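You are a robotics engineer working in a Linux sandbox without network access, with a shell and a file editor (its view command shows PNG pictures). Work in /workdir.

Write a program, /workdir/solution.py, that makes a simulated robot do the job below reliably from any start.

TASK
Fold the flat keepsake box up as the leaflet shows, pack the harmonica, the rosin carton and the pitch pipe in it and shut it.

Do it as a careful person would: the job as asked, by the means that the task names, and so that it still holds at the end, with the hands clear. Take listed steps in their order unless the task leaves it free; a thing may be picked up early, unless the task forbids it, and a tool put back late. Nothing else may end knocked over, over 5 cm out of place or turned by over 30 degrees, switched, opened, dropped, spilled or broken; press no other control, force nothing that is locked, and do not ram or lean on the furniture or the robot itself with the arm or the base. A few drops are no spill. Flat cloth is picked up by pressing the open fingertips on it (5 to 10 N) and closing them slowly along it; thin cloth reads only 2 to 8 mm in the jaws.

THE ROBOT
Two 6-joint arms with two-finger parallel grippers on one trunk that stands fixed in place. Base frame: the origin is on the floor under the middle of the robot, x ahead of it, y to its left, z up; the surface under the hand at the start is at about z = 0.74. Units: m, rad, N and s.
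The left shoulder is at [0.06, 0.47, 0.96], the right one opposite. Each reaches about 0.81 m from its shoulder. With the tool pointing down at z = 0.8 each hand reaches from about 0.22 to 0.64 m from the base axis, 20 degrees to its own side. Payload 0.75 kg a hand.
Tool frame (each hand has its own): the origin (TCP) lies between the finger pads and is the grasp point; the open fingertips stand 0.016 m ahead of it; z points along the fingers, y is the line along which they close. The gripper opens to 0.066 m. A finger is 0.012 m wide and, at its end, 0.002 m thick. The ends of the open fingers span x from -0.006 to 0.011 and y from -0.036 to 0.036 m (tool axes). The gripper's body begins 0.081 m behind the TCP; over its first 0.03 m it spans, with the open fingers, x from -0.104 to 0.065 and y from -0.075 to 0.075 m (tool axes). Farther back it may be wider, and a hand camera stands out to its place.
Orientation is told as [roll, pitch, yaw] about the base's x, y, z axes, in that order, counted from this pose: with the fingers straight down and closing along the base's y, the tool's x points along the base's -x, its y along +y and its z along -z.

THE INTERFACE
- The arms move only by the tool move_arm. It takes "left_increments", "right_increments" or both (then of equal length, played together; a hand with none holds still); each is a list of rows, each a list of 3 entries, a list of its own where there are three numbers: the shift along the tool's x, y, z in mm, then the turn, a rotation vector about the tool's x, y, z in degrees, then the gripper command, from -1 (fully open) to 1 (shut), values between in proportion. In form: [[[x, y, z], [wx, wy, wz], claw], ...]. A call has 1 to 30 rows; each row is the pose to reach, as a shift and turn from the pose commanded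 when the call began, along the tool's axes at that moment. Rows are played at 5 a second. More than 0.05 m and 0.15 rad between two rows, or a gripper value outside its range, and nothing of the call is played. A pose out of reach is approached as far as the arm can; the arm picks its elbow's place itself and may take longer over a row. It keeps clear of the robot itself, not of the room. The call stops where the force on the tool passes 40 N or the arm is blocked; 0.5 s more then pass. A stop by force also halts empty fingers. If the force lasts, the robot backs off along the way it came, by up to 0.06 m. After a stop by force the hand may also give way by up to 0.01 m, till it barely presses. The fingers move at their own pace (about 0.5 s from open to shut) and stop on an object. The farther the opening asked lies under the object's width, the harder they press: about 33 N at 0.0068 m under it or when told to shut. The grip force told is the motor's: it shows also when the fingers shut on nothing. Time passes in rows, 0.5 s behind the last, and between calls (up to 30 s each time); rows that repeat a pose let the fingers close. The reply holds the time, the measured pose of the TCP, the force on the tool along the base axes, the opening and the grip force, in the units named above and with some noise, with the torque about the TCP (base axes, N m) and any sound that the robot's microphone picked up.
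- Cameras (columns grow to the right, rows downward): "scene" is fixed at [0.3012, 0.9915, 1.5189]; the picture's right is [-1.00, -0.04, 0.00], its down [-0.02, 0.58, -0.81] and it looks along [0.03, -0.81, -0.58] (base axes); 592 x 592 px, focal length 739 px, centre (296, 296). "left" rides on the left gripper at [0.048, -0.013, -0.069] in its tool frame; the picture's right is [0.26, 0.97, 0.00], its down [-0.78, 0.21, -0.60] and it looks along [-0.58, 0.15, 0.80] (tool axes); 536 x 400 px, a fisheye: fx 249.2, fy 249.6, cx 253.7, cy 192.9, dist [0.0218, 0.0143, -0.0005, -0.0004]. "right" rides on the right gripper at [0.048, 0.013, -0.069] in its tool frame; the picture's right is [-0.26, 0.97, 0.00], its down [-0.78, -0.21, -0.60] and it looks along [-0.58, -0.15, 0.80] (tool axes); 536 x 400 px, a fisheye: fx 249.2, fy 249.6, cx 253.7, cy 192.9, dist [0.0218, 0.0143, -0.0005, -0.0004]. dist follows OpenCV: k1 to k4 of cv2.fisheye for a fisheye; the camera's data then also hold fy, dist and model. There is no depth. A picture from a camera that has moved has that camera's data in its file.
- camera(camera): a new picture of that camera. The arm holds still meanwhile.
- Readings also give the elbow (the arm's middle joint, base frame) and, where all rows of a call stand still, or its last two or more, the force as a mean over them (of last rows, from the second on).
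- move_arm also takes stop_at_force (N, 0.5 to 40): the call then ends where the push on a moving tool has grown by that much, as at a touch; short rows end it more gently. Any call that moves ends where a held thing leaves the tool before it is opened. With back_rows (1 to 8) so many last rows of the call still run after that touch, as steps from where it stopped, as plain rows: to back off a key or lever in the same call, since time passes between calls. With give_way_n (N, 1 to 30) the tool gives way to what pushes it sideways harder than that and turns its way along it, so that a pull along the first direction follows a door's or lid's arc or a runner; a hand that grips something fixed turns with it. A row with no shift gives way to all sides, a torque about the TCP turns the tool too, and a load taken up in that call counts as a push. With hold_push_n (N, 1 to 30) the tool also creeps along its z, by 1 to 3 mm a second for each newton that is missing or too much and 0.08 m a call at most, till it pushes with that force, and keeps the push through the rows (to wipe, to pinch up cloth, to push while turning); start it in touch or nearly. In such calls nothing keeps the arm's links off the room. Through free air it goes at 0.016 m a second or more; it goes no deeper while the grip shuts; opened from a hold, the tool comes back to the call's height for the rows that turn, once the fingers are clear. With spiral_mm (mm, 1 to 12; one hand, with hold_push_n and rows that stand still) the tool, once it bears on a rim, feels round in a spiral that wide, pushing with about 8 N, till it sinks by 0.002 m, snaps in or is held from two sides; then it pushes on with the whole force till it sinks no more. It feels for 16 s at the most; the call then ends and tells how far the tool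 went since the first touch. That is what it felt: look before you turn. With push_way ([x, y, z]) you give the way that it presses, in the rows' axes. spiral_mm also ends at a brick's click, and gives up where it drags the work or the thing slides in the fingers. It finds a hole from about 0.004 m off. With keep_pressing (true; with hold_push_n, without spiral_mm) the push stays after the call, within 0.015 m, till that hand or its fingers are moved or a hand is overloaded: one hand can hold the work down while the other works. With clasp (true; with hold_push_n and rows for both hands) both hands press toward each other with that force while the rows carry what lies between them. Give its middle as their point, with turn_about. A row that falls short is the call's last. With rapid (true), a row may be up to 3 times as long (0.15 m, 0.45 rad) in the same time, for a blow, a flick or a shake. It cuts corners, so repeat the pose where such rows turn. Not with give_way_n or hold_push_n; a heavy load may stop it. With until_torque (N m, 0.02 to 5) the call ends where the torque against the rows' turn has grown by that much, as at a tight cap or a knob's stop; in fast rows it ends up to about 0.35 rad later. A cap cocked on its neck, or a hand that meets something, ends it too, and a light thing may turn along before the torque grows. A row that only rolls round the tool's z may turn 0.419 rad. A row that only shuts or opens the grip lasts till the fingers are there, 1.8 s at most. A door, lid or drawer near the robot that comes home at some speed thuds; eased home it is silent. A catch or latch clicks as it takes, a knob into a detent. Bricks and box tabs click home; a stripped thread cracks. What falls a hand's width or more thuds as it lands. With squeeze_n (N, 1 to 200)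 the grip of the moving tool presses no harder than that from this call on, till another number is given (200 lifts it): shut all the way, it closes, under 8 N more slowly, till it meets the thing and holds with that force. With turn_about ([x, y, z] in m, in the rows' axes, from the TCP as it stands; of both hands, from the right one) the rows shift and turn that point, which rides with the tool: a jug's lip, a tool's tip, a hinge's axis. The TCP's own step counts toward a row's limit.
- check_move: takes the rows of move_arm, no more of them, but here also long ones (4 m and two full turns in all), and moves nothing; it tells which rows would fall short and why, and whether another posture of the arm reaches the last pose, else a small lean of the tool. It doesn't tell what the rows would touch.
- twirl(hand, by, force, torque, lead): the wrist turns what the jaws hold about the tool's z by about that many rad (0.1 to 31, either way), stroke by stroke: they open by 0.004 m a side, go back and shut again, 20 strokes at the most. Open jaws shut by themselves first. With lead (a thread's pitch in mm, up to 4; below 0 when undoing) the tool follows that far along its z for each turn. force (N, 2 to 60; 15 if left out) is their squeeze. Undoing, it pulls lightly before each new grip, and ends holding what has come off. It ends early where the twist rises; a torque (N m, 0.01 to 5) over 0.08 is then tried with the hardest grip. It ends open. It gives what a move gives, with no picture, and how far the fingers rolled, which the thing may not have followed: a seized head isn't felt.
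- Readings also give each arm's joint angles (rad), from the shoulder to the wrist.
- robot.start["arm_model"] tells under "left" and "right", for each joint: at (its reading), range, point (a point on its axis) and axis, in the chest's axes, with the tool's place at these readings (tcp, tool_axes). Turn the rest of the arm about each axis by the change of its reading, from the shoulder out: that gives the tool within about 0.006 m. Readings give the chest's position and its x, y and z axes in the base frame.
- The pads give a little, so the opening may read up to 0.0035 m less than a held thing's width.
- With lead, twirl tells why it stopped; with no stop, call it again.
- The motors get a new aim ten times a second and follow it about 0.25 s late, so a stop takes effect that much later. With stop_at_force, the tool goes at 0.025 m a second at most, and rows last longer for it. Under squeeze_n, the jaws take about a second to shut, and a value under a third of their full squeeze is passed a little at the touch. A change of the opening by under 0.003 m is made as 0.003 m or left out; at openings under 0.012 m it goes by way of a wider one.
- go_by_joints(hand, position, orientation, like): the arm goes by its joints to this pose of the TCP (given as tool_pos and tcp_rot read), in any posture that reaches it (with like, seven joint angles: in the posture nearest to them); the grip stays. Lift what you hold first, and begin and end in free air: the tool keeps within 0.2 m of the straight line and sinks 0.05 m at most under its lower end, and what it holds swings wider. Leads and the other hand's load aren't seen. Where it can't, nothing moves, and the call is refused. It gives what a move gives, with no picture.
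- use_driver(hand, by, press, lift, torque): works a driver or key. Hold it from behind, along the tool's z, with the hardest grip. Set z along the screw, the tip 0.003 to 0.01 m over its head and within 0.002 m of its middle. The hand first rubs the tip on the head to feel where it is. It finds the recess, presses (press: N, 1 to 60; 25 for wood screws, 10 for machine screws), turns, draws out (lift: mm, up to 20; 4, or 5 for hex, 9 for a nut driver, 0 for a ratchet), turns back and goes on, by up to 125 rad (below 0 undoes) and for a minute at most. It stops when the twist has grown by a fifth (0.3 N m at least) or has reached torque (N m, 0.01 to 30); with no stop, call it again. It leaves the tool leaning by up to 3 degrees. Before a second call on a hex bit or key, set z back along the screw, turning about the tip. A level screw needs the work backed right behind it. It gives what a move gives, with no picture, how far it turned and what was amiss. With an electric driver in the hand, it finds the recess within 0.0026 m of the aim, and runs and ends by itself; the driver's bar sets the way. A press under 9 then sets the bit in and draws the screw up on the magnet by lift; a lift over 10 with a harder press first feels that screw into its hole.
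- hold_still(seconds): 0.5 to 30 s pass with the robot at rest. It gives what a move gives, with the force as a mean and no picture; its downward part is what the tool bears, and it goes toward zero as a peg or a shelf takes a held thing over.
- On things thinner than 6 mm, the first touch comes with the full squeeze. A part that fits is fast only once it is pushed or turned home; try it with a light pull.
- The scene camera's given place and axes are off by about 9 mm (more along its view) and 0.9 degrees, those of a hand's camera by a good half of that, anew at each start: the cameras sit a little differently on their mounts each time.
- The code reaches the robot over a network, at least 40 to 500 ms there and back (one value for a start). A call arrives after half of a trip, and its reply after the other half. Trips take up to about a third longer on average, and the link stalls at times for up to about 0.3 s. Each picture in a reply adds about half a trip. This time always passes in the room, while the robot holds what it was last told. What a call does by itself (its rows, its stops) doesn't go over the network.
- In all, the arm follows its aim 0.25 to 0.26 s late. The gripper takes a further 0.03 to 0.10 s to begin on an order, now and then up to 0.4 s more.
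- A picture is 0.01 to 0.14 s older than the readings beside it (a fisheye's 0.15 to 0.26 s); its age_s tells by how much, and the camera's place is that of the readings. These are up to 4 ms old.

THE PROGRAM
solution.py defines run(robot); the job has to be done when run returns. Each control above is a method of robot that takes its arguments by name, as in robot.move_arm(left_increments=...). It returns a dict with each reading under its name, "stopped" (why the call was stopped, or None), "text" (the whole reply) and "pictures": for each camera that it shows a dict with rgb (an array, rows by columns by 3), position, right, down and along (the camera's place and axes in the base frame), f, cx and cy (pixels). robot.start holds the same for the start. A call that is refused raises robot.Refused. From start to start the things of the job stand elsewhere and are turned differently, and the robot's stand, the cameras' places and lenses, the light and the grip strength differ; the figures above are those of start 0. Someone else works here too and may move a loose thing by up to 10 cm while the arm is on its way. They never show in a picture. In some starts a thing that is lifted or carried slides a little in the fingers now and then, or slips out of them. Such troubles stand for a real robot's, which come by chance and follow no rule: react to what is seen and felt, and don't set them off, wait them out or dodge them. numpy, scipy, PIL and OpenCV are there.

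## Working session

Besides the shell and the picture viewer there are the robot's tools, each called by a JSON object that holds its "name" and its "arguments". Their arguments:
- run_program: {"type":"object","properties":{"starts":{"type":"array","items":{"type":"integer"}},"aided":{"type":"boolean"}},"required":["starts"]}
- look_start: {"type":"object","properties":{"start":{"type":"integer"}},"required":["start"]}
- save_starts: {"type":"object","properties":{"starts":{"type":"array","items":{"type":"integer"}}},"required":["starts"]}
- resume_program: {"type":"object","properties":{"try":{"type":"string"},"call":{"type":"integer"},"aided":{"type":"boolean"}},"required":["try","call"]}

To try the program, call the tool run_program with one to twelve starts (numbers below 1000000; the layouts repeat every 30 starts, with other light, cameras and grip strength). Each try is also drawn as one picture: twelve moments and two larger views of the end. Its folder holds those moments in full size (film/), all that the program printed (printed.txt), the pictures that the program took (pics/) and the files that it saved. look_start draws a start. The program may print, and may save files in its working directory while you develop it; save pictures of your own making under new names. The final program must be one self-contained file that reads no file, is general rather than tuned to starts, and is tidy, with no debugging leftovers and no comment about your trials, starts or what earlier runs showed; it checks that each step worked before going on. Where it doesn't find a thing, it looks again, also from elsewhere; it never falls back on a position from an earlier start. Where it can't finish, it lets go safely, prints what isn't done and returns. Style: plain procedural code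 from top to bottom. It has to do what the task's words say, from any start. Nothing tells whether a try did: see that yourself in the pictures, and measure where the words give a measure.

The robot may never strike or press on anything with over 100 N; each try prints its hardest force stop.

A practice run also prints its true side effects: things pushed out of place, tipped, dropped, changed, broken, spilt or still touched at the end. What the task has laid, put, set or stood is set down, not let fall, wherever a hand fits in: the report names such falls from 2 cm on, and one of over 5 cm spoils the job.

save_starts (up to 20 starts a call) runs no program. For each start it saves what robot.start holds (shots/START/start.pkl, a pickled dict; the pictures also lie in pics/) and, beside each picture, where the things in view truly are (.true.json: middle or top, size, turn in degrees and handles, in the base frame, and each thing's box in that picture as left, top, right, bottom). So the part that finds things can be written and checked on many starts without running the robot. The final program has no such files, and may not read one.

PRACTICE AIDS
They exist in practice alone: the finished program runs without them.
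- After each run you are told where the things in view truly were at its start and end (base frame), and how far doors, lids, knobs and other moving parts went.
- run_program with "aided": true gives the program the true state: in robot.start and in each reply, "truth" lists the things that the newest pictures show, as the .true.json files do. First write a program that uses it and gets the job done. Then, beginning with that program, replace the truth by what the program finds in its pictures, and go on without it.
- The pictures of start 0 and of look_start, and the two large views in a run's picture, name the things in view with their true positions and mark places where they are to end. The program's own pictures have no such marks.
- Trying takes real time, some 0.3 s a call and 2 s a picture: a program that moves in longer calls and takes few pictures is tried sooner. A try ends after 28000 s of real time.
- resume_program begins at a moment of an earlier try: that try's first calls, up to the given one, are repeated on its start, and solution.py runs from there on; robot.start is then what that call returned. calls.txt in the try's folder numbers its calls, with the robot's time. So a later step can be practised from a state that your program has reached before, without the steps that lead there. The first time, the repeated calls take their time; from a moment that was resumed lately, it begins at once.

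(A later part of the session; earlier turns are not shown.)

```bash
cd /workdir; cat dev/calib.py; echo ------; cat dev/finger.py; echo -----; cat dev/rect.py; echo ----; cat dev/outline.py; echo ----; cat dev/dry.py; echo ---; cat dev/mont.py
```

```text
import pickle,sys,json; sys.path.insert(0,'dev')
from rect import *
from kin import *
import io,contextlib
with contextlib.redirect_stdout(io.StringIO()): import finger
from scipy.ndimage import map_coordinates
from scipy.optimize import least_squares
from PIL import Image
np.set_printoptions(suppress=True,precision=1,linewidth=200)
R0=np.diag([-1.,1,-1])
SH=np.array([11.24,1.47,-16.6,17.29,14.88,1.89,0,4.97,0,0])/1000; SH[:4]-=0.0014
half=np.array([(0.0864,-0.2036),(0.0895,-0.149),(0.0945,-0.1525),(0.132,-0.1525),(0.141,-0.135),(0.141,-0.094),(0.143,-0.093),(0.143,0.093),(0.141,0.094),(0.141,0.135),(0.132,0.152),(0.093,0.152),(0.089,0.154),(0.108,0.165),(0.12,0.18),(0.1295,0.2),(0.1295,0.307),(0.087,0.3225),(0.087,0.33),(0.08,0.332),(0.0695,0.372)])
poly=-np.vstack([half,half[::-1]*[-1,1]])
pts=[];nrm=[]
for a,b in zip(poly,np.roll(poly,-1,0)):
    L=np.linalg.norm(b-a)
    if L<0.035: continue
    for t in np.arange(0.005,L-0.004,0.004): pts.append(a+(b-a)*t/L); nrm.append([(b-a)[1]/L,-(b-a)[0]/L])
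for sg in (-1,1):
    for u in np.arange(0.036,0.067,0.003): pts+=[(sg*u,0.092),(sg*u,0.0872)]; nrm+=[(0,-1),(0,1)]
    for v in (0.0886,0.0896,0.0906): pts+=[(sg*0.033,v),(sg*0.0688,v)]; nrm+=[(sg,0),(-sg,0)]
pts=np.array(pts,float);nrm=np.array(nrm,float)
pts[(pts[:,1]>0.2)&(abs(pts[:,0])>0.034)&(abs(pts[:,0])<0.0676),1]+=0.004
def fmask(c,w):
    m=np.zeros((400,536),np.uint8)
    for sg in (-1,1):
        for H in ([(0,0,16),(10,0,16),(10,2,16),(0,2,16),(-25,6,-54),(20,5,-34),(20,24,-34),(-25,33,-54),(20,33,-54),(20,6,-54)],[(x,y,z) for x,z in ((20,-28),(28,-33),(31,-42),(28,-52),(22,-80),(-25,-80),(-27,-50)) for y in (5,33)]):
            H=(np.array(H)/1000+[0,w/2,0])*[1,sg,1]; t=np.linspace(0,1,7)[:,None,None,None]
            P=(H[:,None]*t+H[None]*(1-t)).reshape(-1,3)
            cv2.fillConvexPoly(m,cv2.convexHull(np.clip(project(c,P),-2000,2000).astype(np.int32)),1)
    yy,xx=np.mgrid[:400,:536]; m[np.hypot(xx-c['cx'],yy-c['cy'])>272]=1; m[[0,-1]]=1; m[:,[0,-1]]=1
    return cv2.dilate(m,np.ones((9,9),np.uint8))
def moved(pic,x):
    R=rv(x[3:]); q=dict(pic); q['position']=pic['position']+x[:3]
    for k in ('right','down','along'): q[k]=R@pic[k]
    return q
def meas(q,mask,P,N,w):
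    T=np.cross([0,0,1],N); im=cv2.GaussianBlur(q['rgb'].astype(np.float32),(0,0),0.7); F=im[...,0]+0.5*im[...,1]-im[...,2]
    uv=project(q,P); t=project(q,P+T*1e-3)-uv; t/=np.linalg.norm(t,axis=1)[:,None]
    n=np.c_[t[:,1],-t[:,0]]; n*=np.sign(((project(q,P+N*1e-3)-uv)*n).sum(1))[:,None]
    s=np.arange(-w-1,w+1.01,0.25); U=uv[:,None]+s[None,:,None]*n[:,None]
    v=map_coordinates(F,[U[...,1],U[...,0]],order=1,mode='nearest'); bad=map_coordinates(mask,[U[...,1],U[...,0]],order=0,cval=1)>0
    g=v[:,:-8]-v[:,8:]; g[bad[:,:-8]|bad[:,8:]]=0; s2=s[4:-4]; k=g.argmax(1); i=np.arange(len(k))
    wg=np.clip(g-0.5*g[i,k][:,None],0,None)*(abs(s2-s2[k][:,None])<2); pos=(wg*s2).sum(1)/(wg.sum(1)+1e-9)
    ok=(g[i,k]>18)&~bad[:,len(s)//2]
    return uv+pos[:,None]*n,n,ok
def mount(h,pics):
    best=None
    for x0 in ([0,0,0],[6,0,0],[-6,0,0],[0,6,0],[0,-6,0],[0,0,8],[0,0,-8],[-5,0,10]):
        x=np.r_[np.array(x0)/1000,0,0,0]
        for win in (20,10,4,3):
            M=[finger.measure(h,p,x,SH,w,win) for p,w in pics]
            r=least_squares(lambda x: np.concatenate([((project(finger.cam(h,p,x),finger.edges(SH,w)[:,0])-m)*n).sum(1)[ok] for (p,w),(m,n,ok) in zip(pics,M)]+[x[:3]/0.02,x[3:]/0.01]),x,loss='cauchy',f_scale=max(win/5,0.5),x_scale=0.001); x=r.x
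        sc=(abs(r.fun[:-6])<0.5).sum()
        if best is None or sc>best[0]: best=(sc,x)
    return best[1]
if __name__=='__main__':
  res={}; vis=[]
  for s_ in (19,16):
    L=pickle.load(open(f'runs/006_start{s_}/log.pkl','rb')); st=L[0]; L=L[1:]
    b=[t for t in st['truth'] if t['name']=='flat keepsake box'][0]; Rb=rv(np.array([0,0,np.radians(b['yaw']-180)]))
    P=np.c_[pts,np.full(len(pts),0.0)]@Rb.T+[*b['centre'][:2],0.7425]; N=np.c_[nrm,0*nrm[:,0]]@Rb.T
    for h in ('right','left'):
        V=[r for r in L if h in r['pictures']]; xm=mount(h,[(r['pictures'][h],r['reading'][h+'_grip_width']) for r in V[:3]])
        c=finger.cam(h,V[0]['pictures'][h],xm); mask=fmask(c,0.066); Rc=np.c_[c['right'],c['down'],c['along']]
        m=model(st,h); views=[]
        for r in V[5:]:
            p=r['pictures'][h]; rd=r['reading']; R=Rot.from_euler('xyz',rd[h+'_tcp_rot']).as_matrix()@R0
            Rn=np.c_[p['right'],p['down'],p['along']]@finger.MOUNT[h][1].T; pn=p['position']-Rn@finger.MOUNT[h][0]
            q=ik(m,pn,Rot.from_matrix(Rn).as_matrix(),np.array(rd[h+'_joint angles'])[J]); views.append((p,q,pn-rd[h+'_tool_pos']))
        print(s_,h,'cam-vs-reading',np.mean([v[2] for v in views],0)*1000,np.std([v[2] for v in views],0)*1000)
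        def camof(v,z):
            p,R,_=fk(m,v[1]+z[:6]); Rr=R@rv(z[9:12])@Rc
            return dict(v[0],position=p+R@(z[6:9]+rv(z[9:12])@c['position'])+z[12:15],right=Rr[:,0],down=Rr[:,1],along=Rr[:,2])
        z=np.zeros(15)
        for w in (30,20,12,6,4,3):
            M=[meas(camof(v,z),mask,P,N,w) for v in views]
            f=lambda z: np.concatenate([((project(camof(v,z),P[ok])-mm[ok])*n[ok]).sum(1) for v,(mm,n,ok) in zip(views,M)]+[z[:6]/0.03,z[6:9]/0.005,z[9:12]/0.03,z[12:]/0.005])
            r=least_squares(f,z,loss='cauchy',f_scale=max(w/5,0.7),x_scale=0.001,max_nfev=12); z=r.x
        print(' dq',np.degrees(z[:6]).round(2),'tool',z[6:9]*1000,np.degrees(z[9:12]),'base',z[12:]*1000,'res px',np.percentile(abs(r.fun),[50,80]),len(r.fun))
        out=[]
        for v in views:
            q0=camof(v,z); x=np.zeros(6)
            for w in (8,4,2):
                mm,n,ok=meas(moved(q0,x),mask,P,N,w)
                r=least_squares(lambda x: np.r_[((project(moved(q0,x),P[ok])-mm[ok])*n[ok]).sum(1),x[:3]/0.005,x[3:]/0.03],x,loss='cauchy',f_scale=0.6,x_scale=0.001); x=r.x
            qq=moved(q0,x); Rt=np.c_[qq['right'],qq['down'],qq['along']]@Rc.T; pt=qq['position']-Rt@c['position']
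            R1=np.c_[q0['right'],q0['down'],q0['along']]@Rc.T; p1=q0['position']-R1@c['position']
            out.append((v[1],pt,Rt,pt-p1,x[3:],ok.sum(),np.median(abs(r.fun))))
        print('  resid tcp rms',np.sqrt(np.mean([o[3]**2 for o in out],0))*1000,'rot',np.degrees(np.sqrt(np.mean([o[4]**2 for o in out],0))).round(2),'px',np.median([o[6] for o in out]).round(2))
        res[s_,h]=(m,out)
        im=views[3][0]['rgb'].copy(); im[mask>0]//=2
        for u in project(camof(views[3],z),P): cv2.circle(im,(int(u[0]),int(u[1])),1,(0,255,255),-1)
        vis.append(im)
  Image.fromarray(np.vstack([np.hstack(vis[:2]),np.hstack(vis[2:])])).save('v/a.png'); pickle.dump(res,open('dev/calres.pkl','wb'))
------
import pickle,sys; sys.path.insert(0,'dev')
from rect import *
from kin import *
from scipy.ndimage import map_coordinates
from scipy.optimize import least_squares
np.set_printoptions(suppress=True,precision=2,linewidth=200)
R0=np.diag([-1.,1,-1])
st=pickle.load(open('shots/0/start.pkl','rb'))
MOUNT={}
for h in ('left','right'):
    acc=[];accR=[]
    for i in range(30):
        d=pickle.load(open(f'shots/{i}/start.pkl','rb')); p=d['pictures'][h]
        R=Rot.from_euler('xyz',d[h+'_tcp_rot']).as_matrix()@R0
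        acc.append(R.T@(p['position']-d[h+'_tool_pos'])); accR.append(R.T@np.c_[p['right'],p['down'],p['along']])
    print(h,np.mean(acc,0)*1000,np.std(acc,0)*1000,np.round(np.mean(accR,0).T,4).tolist(),np.std(accR,0).max(), {k:p[k] for k in ('f','fy','cx','cy')})
    MOUNT[h]=(np.mean(acc,0),np.mean(accR,0))
def cam(h,pic,x):
    R=rv(x[3:6])@MOUNT[h][1]; return dict(pic,position=MOUNT[h][0]+x[:3],right=R[:,0],down=R[:,1],along=R[:,2])
def edges(s,w):
    xa,xb,xc,xd,yd,t,yt,yc,yb,zb=s
    out=[]
    for sg in (-1,1):
        A=np.array([xa,0,0.016]);A2=np.array([xa,t,0.016]);B=np.array([xb,yb,0.016+zb]);C=np.array([xc,yc,-0.034]);D=np.array([xd,yd,-0.014])
        for a,b,n,t0,t1 in ((A,B,5,0.2,0.8),(B,C,12,0.06,0.8),(A2,D,12,0.1,0.9)):
            if n==5 and w<0.06: continue
            for tt in np.linspace(t0,t1,n):
                out.append([(a+(b-a)*tt+[0,w/2+yt,0])*[1,sg,1],(a+(b-a)*(tt+0.01)+[0,w/2+yt,0])*[1,sg,1],(np.array([0.002,0.004,0.0])+[0,w/2,0])*[1,sg,1]])
    return np.array(out)
def measure(h,pic,x,s,w,win):
    E=edges(s,w); c=cam(h,pic,x); uv=project(c,E[:,0]); t=project(c,E[:,1])-uv; t/=np.linalg.norm(t,axis=1)[:,None]; n=np.c_[t[:,1],-t[:,0]]
    n*=-np.sign(((project(c,E[:,2])-uv)*n).sum(1))[:,None]
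    F=cv2.GaussianBlur(pic['rgb'].astype(np.float32)[...,:2].sum(2),(0,0),0.7)
    ss=np.arange(-win-1,win+1.01,0.125); U=uv[:,None]+ss[None,:,None]*n[:,None]; v=map_coordinates(F,[U[...,1],U[...,0]],order=1,mode='nearest')
    g=v[:,16:]-v[:,:-16]; k=g.argmax(1); i=np.arange(len(k)); ok=g[i,k]>50
    wgt=np.clip(g-0.5*g[i,k][:,None],0,None); pos=(wgt*ss[8:-8]).sum(1)/(wgt.sum(1)+1e-9)
    return uv+pos[:,None]*n,n,ok
if __name__=='__main__':
    data=[]
    for s_ in (19,16):
        L=pickle.load(open(f'runs/006_start{s_}/log.pkl','rb'))[1:]
        for h in ('right','left'):
            data.append((h,[(r['pictures'][h],r['reading'][h+'_grip_width']) for r in L if h in r['pictures']][:4]))
    s=np.array([0.0097,-0.002,-0.009,0.0167,0.01,0.001,0,0.003,0,0]); X=np.zeros((4,6))
    for win in (25,25,15,8,4,3,3):
        M=[[measure(h,p,X[i],s,w,win) for p,w in v] for i,(h,v) in enumerate(data)]
        def f(z):
            s=z[:10];X=z[10:].reshape(-1,6); out=[s[8:]/0.0003,X[:,:3].ravel()/0.005,X[:,3:].ravel()/0.006]
            for i,(h,v) in enumerate(data):
                for (p,w),(m,n,ok) in zip(v,M[i]): out.append(((project(cam(h,p,X[i]),edges(s,w)[:,0])-m)*n).sum(1)[ok])
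            return np.concatenate(out)
        r=least_squares(f,np.r_[s,X.ravel()],loss='cauchy',f_scale=max(win/5,0.5),x_scale=0.001); s=r.x[:10];X=r.x[10:].reshape(-1,6)
        print(win,s*1000,np.median(abs(r.fun)),len(r.fun))
    print(X[:,:3]*1000,np.degrees(X[:,3:]))
    out=[]
    for i in range(30):
        d=pickle.load(open(f'shots/{i}/start.pkl','rb')); h='right'; p=d['pictures'][h]; best=None
        for x0 in ([0,0,0],[5,0,0],[-5,0,0],[0,5,0],[0,-5,0],[0,0,5],[0,0,-5]):
            x=np.r_[np.array(x0)/1000,0,0,0]
            for win in (20,10,4,3):
                m,n,ok=measure(h,p,x,s,0.066,win)
                r=least_squares(lambda x: np.r_[((project(cam(h,p,x),edges(s,0.066)[:,0])-m)*n).sum(1)[ok],x[:3]/0.02,x[3:]/0.002],x,loss='cauchy',f_scale=max(win/5,0.5),x_scale=0.001); x=r.x
            sc=(abs(r.fun[:-6])<0.7).sum()
            if best is None or sc>best[0]: best=(sc,x)
        if best[0]>=30: out.append(best[1][:3]*1000)
    out=np.array(out); print(len(out),out.mean(0),out.std(0),np.abs(out).max(0))
-----
import numpy as np, cv2
def project(pic,P):
    d=P-pic['position']; x=d@pic['right']; y=d@pic['down']; z=d@pic['along']
    if pic.get('model')=='fisheye':
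        r=np.hypot(x,y)+1e-12; th=np.arctan2(r,z); k=pic['dist']; t2=th*th
        td=th*(1+t2*(k[0]+t2*(k[1]+t2*(k[2]+t2*k[3]))))
        return np.stack([pic['cx']+pic['f']*td*x/r,pic['cy']+pic['fy']*td*y/r],-1)
    return np.stack([pic['cx']+pic['f']*x/z,pic['cy']+pic['f']*y/z],-1)
def rect(pic,c,yaw,xr,yr,res,z=0.743):
    xs=np.arange(xr[0],xr[1],res); ys=np.arange(yr[0],yr[1],res)
    X,Y=np.meshgrid(xs,ys,indexing='ij'); a=np.radians(yaw)
    P=np.stack([c[0]+X*np.cos(a)-Y*np.sin(a),c[1]+X*np.sin(a)+Y*np.cos(a),0*X+z],-1)
    uv=project(pic,P).astype(np.float32)
    return cv2.remap(pic['rgb'],uv[...,0],uv[...,1],cv2.INTER_CUBIC)
----
import pickle,sys,json; sys.path.insert(0,'dev')
from rect import *
from PIL import Image
from scipy.spatial.transform import Rotation as Rot
from scipy.ndimage import map_coordinates
from scipy.optimize import least_squares
np.set_printoptions(suppress=True,precision=2,linewidth=200)
half=np.array([(0.088,-0.2048),(0.088,-0.149),(0.093,-0.151),(0.132,-0.151),(0.141,-0.136),(0.141,-0.094),(0.143,-0.093),(0.143,0.093),(0.141,0.094),(0.141,0.135),(0.132,0.150),(0.093,0.150),(0.09,0.151),(0.108,0.162),(0.12,0.178),(0.127,0.195),(0.127,0.305),(0.087,0.324),(0.087,0.331),(0.081,0.333),(0.072,0.371)])
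poly=np.vstack([half,half[::-1]*[-1,1]])
pts=[];nrm=[]
for a,b in zip(poly,np.roll(poly,-1,0)):
    L=np.linalg.norm(b-a)
    if L<0.035: continue
    for t in np.arange(0.006,L-0.005,0.004): pts.append(a+(b-a)*t/L); nrm.append([(b-a)[1]/L,-(b-a)[0]/L])
pts=np.array(pts);nrm=np.array(nrm)
def moved(pic,x):
    R=Rot.from_rotvec(x[3:]).as_matrix(); q=dict(pic); q['position']=pic['position']+x[:3]
    for k in ('right','down','along'): q[k]=R@pic[k]
    return q
def fit(pic,c,yaw):
    a=np.radians(yaw); R=np.array([[np.cos(a),-np.sin(a)],[np.sin(a),np.cos(a)]])
    P=np.c_[pts@R.T+c[:2],np.full(len(pts),0.742)]; N=np.c_[nrm@R.T,np.zeros(len(pts))]; T=np.cross([0,0,1],N)
    im=cv2.GaussianBlur(pic['rgb'].astype(np.float32),(0,0),0.8); F=im[...,0]+im[...,1]
    thr=np.percentile(F,85)
    x=np.zeros(6)
    for w in (30,20,10,5,3,3):
        q=moved(pic,x); uv=project(q,P); t=project(q,P+T*1e-3)-uv; t/=np.linalg.norm(t,axis=1)[:,None]
        n=np.c_[t[:,1],-t[:,0]]; n*=np.sign(((project(q,P+N*1e-3)-uv)*n).sum(1))[:,None]
        s=np.arange(-w-3,w+3.01,0.25); U=uv[:,None]+s[None,:,None]*n[:,None]
        v=map_coordinates(F,[U[...,1],U[...,0]],order=1,mode='nearest')
        g=v[:,:-8]-v[:,8:]; g=g[:,8:-8]; s2=s[12:-12]; k=g.argmax(1); i=np.arange(len(k))
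        out=v[i,np.minimum(k+24,v.shape[1]-1)]
        ok=(g[i,k]>30)&(uv[:,0]>5)&(uv[:,0]<530)&(uv[:,1]>5)&(uv[:,1]<395)&(out>0.27*thr)
        m=uv+s2[k][:,None]*n
        f=lambda x: np.r_[((project(moved(pic,x),P[ok])-m[ok])*n[ok]).sum(1),x[:3]/0.02,x[3:]/0.1]
        x=least_squares(f,x,loss='cauchy',f_scale=max(w/6,0.5)).x
    return x,np.median(np.abs(f(x))),ok.sum()
acc=[]
for i in range(30):
    d=pickle.load(open(f'shots/{i}/start.pkl','rb')); th={t['name']:t for c in ('scene','right') for t in json.load(open(f'shots/{i}/pics/000_{c}.true.json'))['things']}
    b=th['flat keepsake box']; pic=d['pictures']['right']
    x,e,n=fit(pic,np.array(b['centre']),b['yaw']); print(i,x[:3]*1000,np.degrees(x[3:]),round(e,2),n)
    if e<0.6:
        im=rect(moved(pic,x),b['centre'],b['yaw'],(-0.16,0.16),(-0.22,0.39),0.0004,0.742).astype(np.float32)
        im*=200/np.percentile(im[...,0],75); im[im[...,0]<70]=np.nan; acc.append(im.astype(np.float16))
acc=np.array(acc); out=np.zeros(acc.shape[1:],np.float32)
for r in range(0,800,100): out[r:r+100]=np.nanmedian(acc[:,r:r+100].astype(np.float32),0)
out=np.clip(np.nan_to_num(out),0,255).astype(np.uint8); np.save('dev/avg.npy',out)
for v in np.arange(-0.2,0.39,0.05): cv2.putText(out,'%d'%round(v*1000),(int((v+0.22)/0.0004),12),0,0.4,(0,255,255)); cv2.line(out,(int((v+0.22)/0.0004),0),(int((v+0.22)/0.0004),25),(0,255,255))
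for a in poly: cv2.circle(out,(int((a[1]+0.22)/0.0004),int((a[0]+0.16)/0.0004)),2,(0,0,255),-1)
Image.fromarray(out).save('v/a.png')
----
import sys,pickle,json,runpy,os,copy
import numpy as np
from scipy.spatial.transform import Rotation as Rot
sys.path.insert(0,'/workdir/dev'); import lib2 as L
n=int(sys.argv[1]); st=pickle.load(open(f'/workdir/shots/{n}/start.pkl','rb'))
st['truth']=list({t['name']:t for c in ('scene','left','right') for t in json.load(open(f'/workdir/shots/{n}/pics/000_{c}.true.json'))['things']}.values())
class Robot:
    class Refused(Exception): pass
    start=st
    def __init__(s):
        s.r=dict(st); s.cmd={h:(np.array(st[h+'_tool_pos'])+[0,0,0.007],L.R0) for h in L.HANDS}; s.m={h:L.model(st['arm_model'][h]) for h in L.HANDS}; s.q={h:s.m[h]['at'] for h in L.HANDS}; s.n=0
    def move_arm(s,**k):
        s.r=dict(s.r); s.n+=1
        for h in L.HANDS:
            rows=k.get(h+'_increments')
            if not rows: continue
            p0,R0=s.cmd[h]; prev=s.cmd[h]; assert len(rows)<=30
            for d,w,g in rows:
                cur=(p0+R0@np.array(d)/1000,R0@L.rv(np.radians(w)))
                assert np.linalg.norm(cur[0]-prev[0])<0.05 and np.linalg.norm(L.logr(cur[1]@prev[1].T))<0.15 and -1<=g<=1,('row too long',h,cur[0]-prev[0])
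                prev=cur; qc=L.ik(s.m[h],*cur,s.q[h])[0]; qc=qc-L.SAG*L.fk(s.m[h],qc)[2][2]; s.q[h]=np.clip(s.q[h],qc-L.DEAD,qc+L.DEAD)
            s.cmd[h]=cur; p,R,_=L.fk(s.m[h],s.q[h]); s.r[h+'_tool_pos']=list(p); s.r[h+'_tcp_rot']=list(Rot.from_matrix(R@L.R0).as_euler('xyz')); s.r[h+'_joint angles']=list(np.insert(s.q[h],2,0)); s.r[h+"_grip_width"]=(1-g)*0.033; s.r[h+"_finger_force"]=10
        return s.r
    def camera(s,camera): return dict(s.r)
    def hold_still(s,seconds): return dict(s.r)
for t in st["truth"]:
    if t["name"]=="flat keepsake box" and len(sys.argv)>2: t["centre"]=[float(sys.argv[2]),float(sys.argv[3]),0.741]; t["yaw"]=180+float(sys.argv[4])
os.makedirs('/tmp/dry',exist_ok=True); os.chdir('/tmp/dry')
import io,contextlib
r=Robot()
G={}; exec(open('/workdir/solution.py').read(),G); old=G['resume']
def res(robot,run,name):
    old(robot,run,name); S=G['S']; r.r=dict(S['last']); r.r['text']=''; r.r['stopped']=None
    for h in L.HANDS: r.cmd[h]=S[h]['cmd']; r.q[h]=S[h]['q']
G['resume']=res
with contextlib.redirect_stdout(io.StringIO()): G['run'](r)
print('dry ok',r.n,'moves')
---
import sys,glob
from PIL import Image, ImageDraw
def mont(files,cols,scale,out,rot=0,crop=None):
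    ims=[]
    for f in files:
        m=Image.open(f).convert('RGB')
        if crop: m=m.crop(crop)
        if rot and 'scene' not in f and 'film' not in f: m=m.rotate(rot)
        m=m.resize((int(m.width*scale),int(m.height*scale)),Image.LANCZOS)
        ImageDraw.Draw(m).text((3,3),f.split('/')[-1][:-4],fill=(0,255,255)); ims.append(m)
    w=max(m.width for m in ims);h=max(m.height for m in ims)
    W=Image.new('RGB',(w*cols,h*((len(ims)+cols-1)//cols)))
    for i,m in enumerate(ims): W.paste(m,((i%cols)*w,(i//cols)*h))
    W.save(out)
if __name__=='__main__':
    mont(sys.argv[3:],int(sys.argv[1]),float(sys.argv[2]),'/workdir/v/a.png',rot=180)
```

```bash
cd /workdir; for i in 14 15 16 17 18 19 20 21; do echo "## e$i"; cat dev/e$i.py; done | cut -c1-260 | head -190; ls runs | tail -70 | tr '\n' ' '
```

```text
## e14
def run(robot):
    resume(robot,'062_start19','entered'); h='right'
    go('left',tippos('left')+[0,0.08,0.03]); snap('left'); tuck(); snap('left')
    liftoff(h); snap(h); print('off',lidst()); go(h,[0.33,-0.2,1.0],down(np.array([1.,0,0]))); go('left',[0.33,0.15,0.95]); S['robot'].hold_still(seconds=20); snap(h); snap('left'); snap('scene'); print('off',lidst())
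    dump()
## e15
def run(robot):
    init(Count(robot),19); h='right'
    drag(h,(0.40,-0.215),0); ck('dragged'); rec=[]
    for u,sg,s,z in ((0.150,1,-1,0.74),(0.07,1,-1,0.743),(-0.150,-1,1,0.74),(-0.02,-1,1,0.743)):
        B,th=frame(); n=rot('z',th)@[sg,0,0]; RR=lambda t: rot(np.cross(n,EZ),t)@down(s*n); out=tipat(s,0.066); inn=tipat(-s,0.066)
        E=B(u,-0.02,0); E[2]=z; t=-6
        go(h,E+[0,0,0.06],RR(t),g=-1,tip=out,free=True); go(h,E+[0,0,0.012],tip=out,free=True); settle(h,1); snap(h)
        go(h,E,tip=out,step=0.004); press(h,20); L=[]
        for t in np.r_[np.arange(-6,5.1,0.5),np.arange(4.5,-6.1,-0.5)]:
            r=play({h:[(E-RR(t)@out,RR(t),-1,-EZ*20)]*2}); o=tippos(h,out); i=tippos(h,inn)
            L.append([t,np.degrees(np.arcsin((o-i)[2]/0.066)),(o[2]-0.74)*1000,(i[2]-0.74)*1000,np.array(r[h+'_wrist_torque'])@np.cross(n,EZ),r[h+'_ft_force'][2],(o-E)@n*1000])
            if t in(-6,-3,0,3): snap(h)
        rec.append(L); liftoff(h)
    np.save('rock.npy',rec); dump()
## e16
def run(robot):
    init(Count(robot),19); h='right'
    drag(h,(0.43,-0.215),0)
    for sg,s,N,hp in ((1,-1,20,0),(1,-1,28,0),(-1,1,20,0),(-1,1,28,0),(1,-1,10,25),(-1,1,10,25)):
        B,th=frame(); n=rot('z',th)@[sg,0,0]; RR=lambda t: rot(np.cross(n,EZ),t)@down(s*n); out=tipat(s,0.066); inn=tipat(-s,0.066)
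        E=B(sg*0.149,-0.02,0); t=-6; P=B(sg*0.0915,-0.02,0.003)
        rel=lambda: (tippos(h,tipat(-s,width(h)))-frame()[0](sg*0.0915,-0.02,0.003))@n*1000
        go(h,E+[0,0,0.06],RR(t),g=-1,tip=out,free=True); go(h,E+[0,0,0.012],tip=out,free=True); settle(h,1)
        go(h,E,tip=out,step=0.004); press(h,14); z0=tippos(h,out)[2]; E[2]=z0
        play({h:[(E-RR(t)@out,RR(t),-1,-EZ*14) for t in np.linspace(-6,-1.6,5)]}); t=-1.6
        Q=E-RR(t)@out+RR(t)@inn; Q[2]=z0+0.0028
        row=lambda w,g: (Q-RR(t)@tipat(-s,w),RR(t),g,-EZ*N); kw=dict(hold_push_n=hp) if hp else {}
        r=play({h:[row(0.066,-1)]*(12 if hp else 3)},**kw); print(sg,N,hp,'F',r[h+'_ft_force'],'e %.2f in %.1f'%((tippos(h,out)[2]-z0)*1000,rel()),r['text'][:200] if hp else '')
        if hp: S[h]['cmd']=(S[h]['cmd'][0],S[h]['cmd'][1])
        for sq in (4,6,8,10,12,15,18):
            r=play({h:[row(max(width(h)-0.002,0.056),claw(0.046))]*5},squeeze_n=sq,**kw)
            print('   sq',sq,'w %.1f f %.1f e %.2f in %.1f'%(width(h)*1000,ff(h),(tippos(h,out)[2]-z0)*1000,rel()),r[h+'_ft_force'])
            if width(h)<0.049: break
        liftoff(h); stay(h,-1,2); snap(h)
## e17
def first(h,hinge,nrm,s,W,name,N=28,sq=14,A=5,rate=6,tmax=36,gap=0.005):
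    B,th=frame(); P=B(*hinge,0.003); n=rot('z',th)@[*nrm,0]; sn=lambda a: np.sin(np.radians(a)); cs=lambda a: np.cos(np.radians(a))
    RR=lambda t: rot(np.cross(n,EZ),t)@down(s*n)
    row=lambda t,w,N,m=0,A=0: (Q+EZ*0.002*sn(max(t,0))-RR(t)@tipat(-s,w),RR(t),claw(w-m),-EZ*N-n*A)
    rel=lambda: (tippos(h,tipat(-s,width(h)))-frame()[0](*hinge,0.003))@n*1000
    d=0.066-W-gap; Q=P-n*d; w=0.066; out=tipat(s,w); inn=tipat(-s,w); E=Q+n*w; E[2]=0.74; t=-6
    go(h,E+[0,0,0.06],RR(t),g=-1,tip=out,free=True); go(h,E+[0,0,0.012],tip=out,free=True); settle(h,1)
    go(h,E,tip=out,step=0.004); press(h,14); z0=E[2]=tippos(h,out)[2]; t=-2.2
    play({h:[(E-RR(x)@out,RR(x),-1,-EZ*N) for x in (-5,-4,-3)]})
    for i in range(10):
        play({h:[(E-RR(t)@out,RR(t),-1,-EZ*N)]*2}); e=(tippos(h,out)[2]-z0)*1000
        if 0.2<e<0.9: break
        t+=0.4 if e<=0.2 else (0.5-e)/1.15
    Q=S[h]['aim'][0]+S[h]['aim'][1]@inn; Q[2]=tippos(h,inn)[2]; wc=d+W; a0=ang(name)
    for i in range(6):
        w1=width(h); x=max(wc,w1-0.005) if i==0 else w1; r=play({h:[row(t,x,N,x-wc+0.012,A*(i>0))]*3},squeeze_n=sq)
        if i and width(h)>w1-0.0005: break
    wc=width(h)+0.0005; d=wc-W; msg='%s N%d sq%d A%d r%d a0 %.0f e %.1f w %.1f f %.0f in %.1f F%s'%(name,N,sq,A,rate,a0,(tippos(h,out)[2]-z0)*1000,wc*1000,ff(h),rel(),np.round(r[h+'_ft_force']))
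    rows=[]
    for tt in np.r_[t+1.5,np.arange(t+5,tmax+0.1,rate)]:
        b=np.degrees(np.arcsin(d*sn(tt)/W)); w=d*cs(tt)+W*cs(b); rows.append(row(tt,w,N-5*tt/50,0.012,A))
    r=play({h:rows}); top=ang(name); msg+=' -> top %.0f/%.0f w %.1f in %.1f F%s'%(top,tt+b,width(h)*1000,rel(),np.round(r[h+'_ft_force']))
    w=width(h); m=2+int((0.066-w)/0.006)
    play({h:[row(tt,x,14) for x in np.linspace(min(w+0.004,0.066),0.066,m)]+[row(x,0.066,10) for x in np.linspace(tt-4,0,7)]})
    liftoff(h,0.06); snap(h); print(msg,'rest %.1f'%ang(name)); return ang(name)
def run(robot):
    init(Count(robot),19); h='right'
    drag(h,(0.43,-0.225),0)
    for a in (((0.0915,-0.02),(1,0),-1,0.0515,'left side'),((-0.0915,-0.02),(-1,0),1,0.0515,'right side'),((0.087,-0.255),(1,0),-1,0.0425,'left lid wing'),((-0.087,-0.255),(-1,0),1,0.0425,'right lid wing')):
        for k in range(3):
            try:
                if first(h,*a)>5: break
            except Exception as e: print(str(e)[:150]); liftoff(h); break
## e18
def first(h,hinge,nrm,s,W,name,N=24,sq=12,A=0,ts=(1,2,4,6,8),const=True,gap=0.005):
    B,th=frame(); P=B(*hinge,0.003); n=rot('z',th)@[*nrm,0]; sn=lambda a: np.sin(np.radians(a)); cs=lambda a: np.cos(np.radians(a))
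    RR=lambda t: rot(np.cross(n,EZ),t)@down(s*n)
    row=lambda t,w,N,g,A=0: (Q+EZ*0.002*sn(max(t,0))-RR(t)@tipat(-s,w),RR(t),g,-EZ*N-n*A)
    rel=lambda: (tippos(h,tipat(-s,width(h)))-frame()[0](*hinge,0.003))@n*1000
    d=0.066-W-gap; Q=P-n*d; w=0.066; out=tipat(s,w); inn=tipat(-s,w); E=Q+n*w; E[2]=0.74; t=-6
    go(h,E+[0,0,0.03],RR(t),g=-1,tip=out,free=True); go(h,E+[0,0,0.012],tip=out,free=True); settle(h,1)
    go(h,E,tip=out,step=0.004); press(h,14); z0=E[2]=tippos(h,out)[2]; t=-2.2
    play({h:[(E-RR(x)@out,RR(x),-1,-EZ*N) for x in (-5,-4,-3)]})
    for i in range(10):
        play({h:[(E-RR(t)@out,RR(t),-1,-EZ*N)]*2}); e=(tippos(h,out)[2]-z0)*1000
        if 0.3<e<0.9: break
        t+=0.4 if e<=0.3 else (0.5-e)/1.15
    Q=S[h]['aim'][0]+S[h]['aim'][1]@inn; Q[2]=tippos(h,inn)[2]; wc=d+W; a0=ang(name); g=claw(wc-0.016)
    for i in range(6):
        w1=width(h); x=max(wc,w1-0.005) if i==0 else w1; r=play({h:[row(t,x,N,g,A*(i>0))]*3},squeeze_n=sq)
        if i and width(h)>w1-0.0005: break
    wc=width(h)+0.0005; zo=lambda: (tippos(h,tipat(s,width(h)))[2]-z0)*1000
    msg='%s sq%d A%d n%d c%d a0 %.0f e %.1f w %.1f f %.0f in %.1f |'%(name[0],sq,A,len(ts),const,a0,zo(),wc*1000,ff(h),rel())
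    rows=[row(t+x,wc,N,g if const else claw(wc-0.012-0.0001*x),A) for x in ts]
    for k in range(3):
        r=play({h:rows}); rows=rows[-1:]*3; msg+=' slip %.1f w %.1f f %.0f'%(zo()-W*1000*sn(ang(name)),width(h)*1000,ff(h))
    w=width(h); tt=t+ts[-1]
    play({h:[row(tt,x,14,claw(x)) for x in np.linspace(min(w+0.004,0.066),0.066,3)]+[row(0,0.066,10,-1)]})
    go(h,tippos(h)+[0,0,0.012],step=0.003); print(msg)
def run(robot):
    init(Count(robot),19); h='right'
    drag(h,(0.41,-0.225),0)
    for a in (((-0.0915,-0.02),(-1,0),1,0.0515,'right side'),((0.0915,-0.02),(1,0),-1,0.0515,'left side')):
        go(h,frame()[0](0,0,0.08)); go(h,frame()[0](a[0][0],0,0.08)); snap(h)
        for k in (dict(),dict(const=False),dict(ts=(1.5,8)),dict(A=5),dict(sq=6),dict(sq=16,N=28)):
            first(h,*a,**k)
## e19
def first(h,hinge,nrm,s,W,name,N=24,sq=12,A=0,ts=(1,2,4,6,8),const=True,gap=0.005):
    B,th=frame(); P=B(*hinge,0.003); n=rot('z',th)@[*nrm,0]; sn=lambda a: np.sin(np.radians(a)); cs=lambda a: np.cos(np.radians(a))
    RR=lambda t: rot(np.cross(n,EZ),t)@down(s*n)
    row=lambda t,w,N,g,A=0: (Q+EZ*0.002*sn(max(t,0))-RR(t)@tipat(-s,w),RR(t),g,-EZ*N-n*A)
    rel=lambda: (tippos(h,tipat(-s,width(h)))-frame()[0](*hinge,0.003))@n*1000
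    d=0.066-W-gap; Q=P-n*d; w=0.066; out=tipat(s,w); inn=tipat(-s,w); E=Q+n*w; E[2]=0.74; t=-6
    go(h,E+[0,0,0.03],RR(t),g=-1,tip=out,free=True); go(h,E+[0,0,0.012],tip=out,free=True); settle(h,1)
    go(h,E,tip=out,step=0.004); press(h,14); z0=E[2]=tippos(h,out)[2]; t=-2.2
    play({h:[(E-RR(x)@out,RR(x),-1,-EZ*N) for x in (-5,-4,-3)]})
    for i in range(10):
        play({h:[(E-RR(t)@out,RR(t),-1,-EZ*N)]*2}); e=(tippos(h,out)[2]-z0)*1000
        if 0.3<e<0.9: break
        t+=0.4 if e<=0.3 else (0.5-e)/1.15
    Q=S[h]['aim'][0]+S[h]['aim'][1]@inn; Q[2]=tippos(h,inn)[2]; wc=d+W; a0=ang(name); g=claw(wc-0.016)
    for i in range(6):
        w1=width(h); x=max(wc,w1-0.005) if i==0 else w1; r=play({h:[row(t,x,N,g,A*(i>0))]*3},squeeze_n=sq)
        if i and width(h)>w1-0.0005: break
    wc=width(h)+0.0005; zo=lambda: (tippos(h,tipat(s,width(h)))[2]-z0)*1000
    msg='%s sq%d A%d n%d c%d a0 %.0f e %.1f w %.1f f %.0f in %.1f |'%(name[0],sq,A,len(ts),const,a0,zo(),wc*1000,ff(h),rel())
    for x in range(4,41,3):
        r=play({h:[row(t+x-y,wc,N,g,A) for y in (2,1,0)]}); msg+=' %.0f:%.1f/%.1f/%.0f'%(ang(name),zo()-W*1000*sn(ang(name)),width(h)*1000,ff(h)); ts=[x]
        if x in (10,): snap(h)
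        if ff(h)<2: break
    w=width(h); tt=t+ts[-1]
    play({h:[row(tt,x,14,claw(x)) for x in np.linspace(min(w+0.004,0.066),0.066,3)]+[row(x,0.066,10,-1) for x in np.linspace(tt,0,6)]})
    go(h,tippos(h)+[0,0,0.012],step=0.003); print(msg,'rest %.1f'%ang(name))
def run(robot):
    init(Count(robot),19); h='right'
    drag(h,(0.41,-0.225),0)
    for a,ks in ((((-0.0915,-0.02),(-1,0),1,0.0515,'right side'),(dict(sq=6),dict(sq=9),dict(sq=12))),(((0.0915,-0.02),(1,0),-1,0.0515,'left side'),(dict(sq=6),dict(sq=9),dict(sq=12)))):
        go(h,frame()[0](0,0,0.08)); go(h,frame()[0](a[0][0],0,0.08)); snap(h)
        for k in ks:
            if ang(a[4])<5: first(h,*a,**k)
    dump()
## e20
def first(h,hinge,nrm,s,W,name,N=26,sq=14,A=5,D=0.006,tmax=24,gap=0.005):
    B,th=frame(); P=B(*hinge,0.003); n=rot('z',th)@[*nrm,0]; sn=lambda a: np.sin(np.radians(a)); cs=lambda a: np.cos(np.radians(a))
    RR=lambda t: rot(np.cross(n,EZ),t)@down(s*n)
    row=lambda t,w,N,g,A=0,D=0: (Q-n*D+EZ*0.002*sn(max(t,0))-RR(t)@tipat(-s,w),RR(t),g,-EZ*N-n*A)
    rel=lambda: (tippos(h,tipat(-s,width(h)))-frame()[0](*hinge,0.003))@n*1000
    d=0.066-W-gap; Q=P-n*d; w=0.066; out=tipat(s,w); inn=tipat(-s,w); E=Q+n*w; E[2]=0.74; t=-6
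    go(h,E+[0,0,0.05],RR(t),g=-1,tip=out,free=True); go(h,E+[0,0,0.012],tip=out,free=True); settle(h,1); snap(h)
    go(h,E,tip=out,step=0.004); press(h,14); z0=E[2]=tippos(h,out)[2]; t=-2.2
    play({h:[(E-RR(x)@out,RR(x),-1,-EZ*N) for x in (-5,-4,-3)]})
    for i in range(10):
        play({h:[(E-RR(t)@out,RR(t),-1,-EZ*N)]*2}); e=(tippos(h,out)[2]-z0)*1000
        if 0.3<e<0.9: break
        t+=0.4 if e<=0.3 else (0.5-e)/1.15
    Q=S[h]['aim'][0]+S[h]['aim'][1]@inn; Q[2]=tippos(h,inn)[2]; wc=d+W; a0=ang(name); g=claw(wc-0.016)
    for i in range(6):
        w1=width(h); x=max(wc,w1-0.005) if i==0 else w1; r=play({h:[row(t,x,N,g,A*(i>0))]*3},squeeze_n=sq)
        if i and width(h)>w1-0.0005: break
    wc=width(h)+0.0005; zo=lambda: (tippos(h,tipat(s,width(h)))[2]-z0)*1000; e1=np.cross(n,EZ)
    msg='%s N%d sq%d A%d D%d a0 %.0f w %.1f in %.1f |'%(name,N,sq,A,D*1000,a0,wc*1000,rel()); i0=tippos(h,tipat(-s,width(h))); o0=tippos(h,tipat(s,width(h)))
    for x in range(6,tmax+1,6):
        r=play({h:[row(t+y,wc,N,g,A,D*y/tmax) for y in np.arange(x-4.5,x+0.1,1.5)]}); i1=tippos(h,tipat(-s,width(h)))-i0; o1=tippos(h,tipat(s,width(h)))-o0
        msg+=' %.0f:w%.1f n%.1f e%.1f/%.1f'%(ang(name),width(h)*1000,i1@n*1000,i1@e1*1000,(o1-i1)@e1*1000); tt=t+x
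        if ff(h)<2: break
    msg+=' in %.1f F%s'%(rel(),np.round(r[h+'_ft_force'])); Q=tippos(h,tipat(-s,width(h))); w=width(h)
    play({h:[row(tt,x,14,claw(x)) for x in np.linspace(min(w+0.004,0.066),0.066,3)]+[row(x,0.066,10,-1) for x in np.linspace(tt,0,5)]})
    liftoff(h,0.05); print(msg,'rest %.1f'%ang(name))
def tries(h,a,ks):
    for k in ks:
        first(h,*a,**k)
        if ang(a[4])>2: break
def run(robot):
    init(Count(robot),19); h='right'; ks=[dict(sq=9,A=-3,D=-0.004),dict(sq=9,A=0,D=0),dict(sq=9),dict(sq=14),dict(sq=18,N=30)]
    tries(h,((0.087,-0.255),(1,0),-1,0.0425,'left lid wing'),ks)
    tries(h,((0,-0.330),(0,-1),1,0.042,'lid flap'),ks)
    drag(h,(0.42,-0.225),0)
    tries(h,((0.0915,-0.02),(1,0),-1,0.0515,'left side'),ks)
    tries(h,((-0.0915,-0.02),(-1,0),1,0.0515,'right side'),ks)
## e21
def first(h,hinge,nrm,s,W,name,T=30,sq=12,A=3,Dk=0.00015,tmax=13,gap=0.006):
    B,th=frame(); P=B(*hinge,0.003); n=rot('z',th)@[*nrm,0]; e1=np.cross(n,EZ); N=24
    RR=lambda t: rot(e1,t)@down(s*n)
    row=lambda t,w,g,A=0,D=0: (Q-n*D+EZ*0.002*sn(max(t,0))-RR(t)@tipat(-s,w),RR(t),g,-EZ*N-n*A,tipat(-s,w))
    Fz=lambda: S['last'][h+'_ft_force'][2]
    d=0.066-W-gap; Q=P-n*d; w=0.066; out=tipat(s,w); inn=tipat(-s,w); E=Q+n*w; E[2]=0.74; t=-6
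    travel(h,E+[0,0,0.03],RR(t),-1,out,0.78); go(h,E+[0,0,0.012],tip=out,free=True); settle(h,1)
    go(h,E,tip=out,step=0.004); play({h:[(E-RR(t)@out,RR(t),-1,-EZ*x,out) for x in (6,12,18,22)]}); z0=tippos(h,out)[2]; Q[2]=z0+0.003; t=-2.2
003_start0 004_start0 005_start19 006_start16 006_start19 007_start19 008_start19 009_start19 010_start19 011_start19 012_start19 013_start19 014_start19 015_start19 016_start19 017_start19 018_start19 019_start19 020_start19 021_start19 022_start19 023_start19 024_start19 025_start19 026_start19 027_start19 028_start19 029_start19 030_start19 031_start19 032_start19 033_start19 034_start19 035_start19 036_start19 037_start19 038_start19 039_start19 040_start19 041_start19 042_start19 043_start19 044_start19 045_start19 046_start19 047_start19 048_start19 049_start19 050_start19 051_start19 052_start19 053_start19 054_start19 055_start19 056_start19 057_start19 058_start19 059_start19 060_start19 061_start19 062_start19 063_start19 
```

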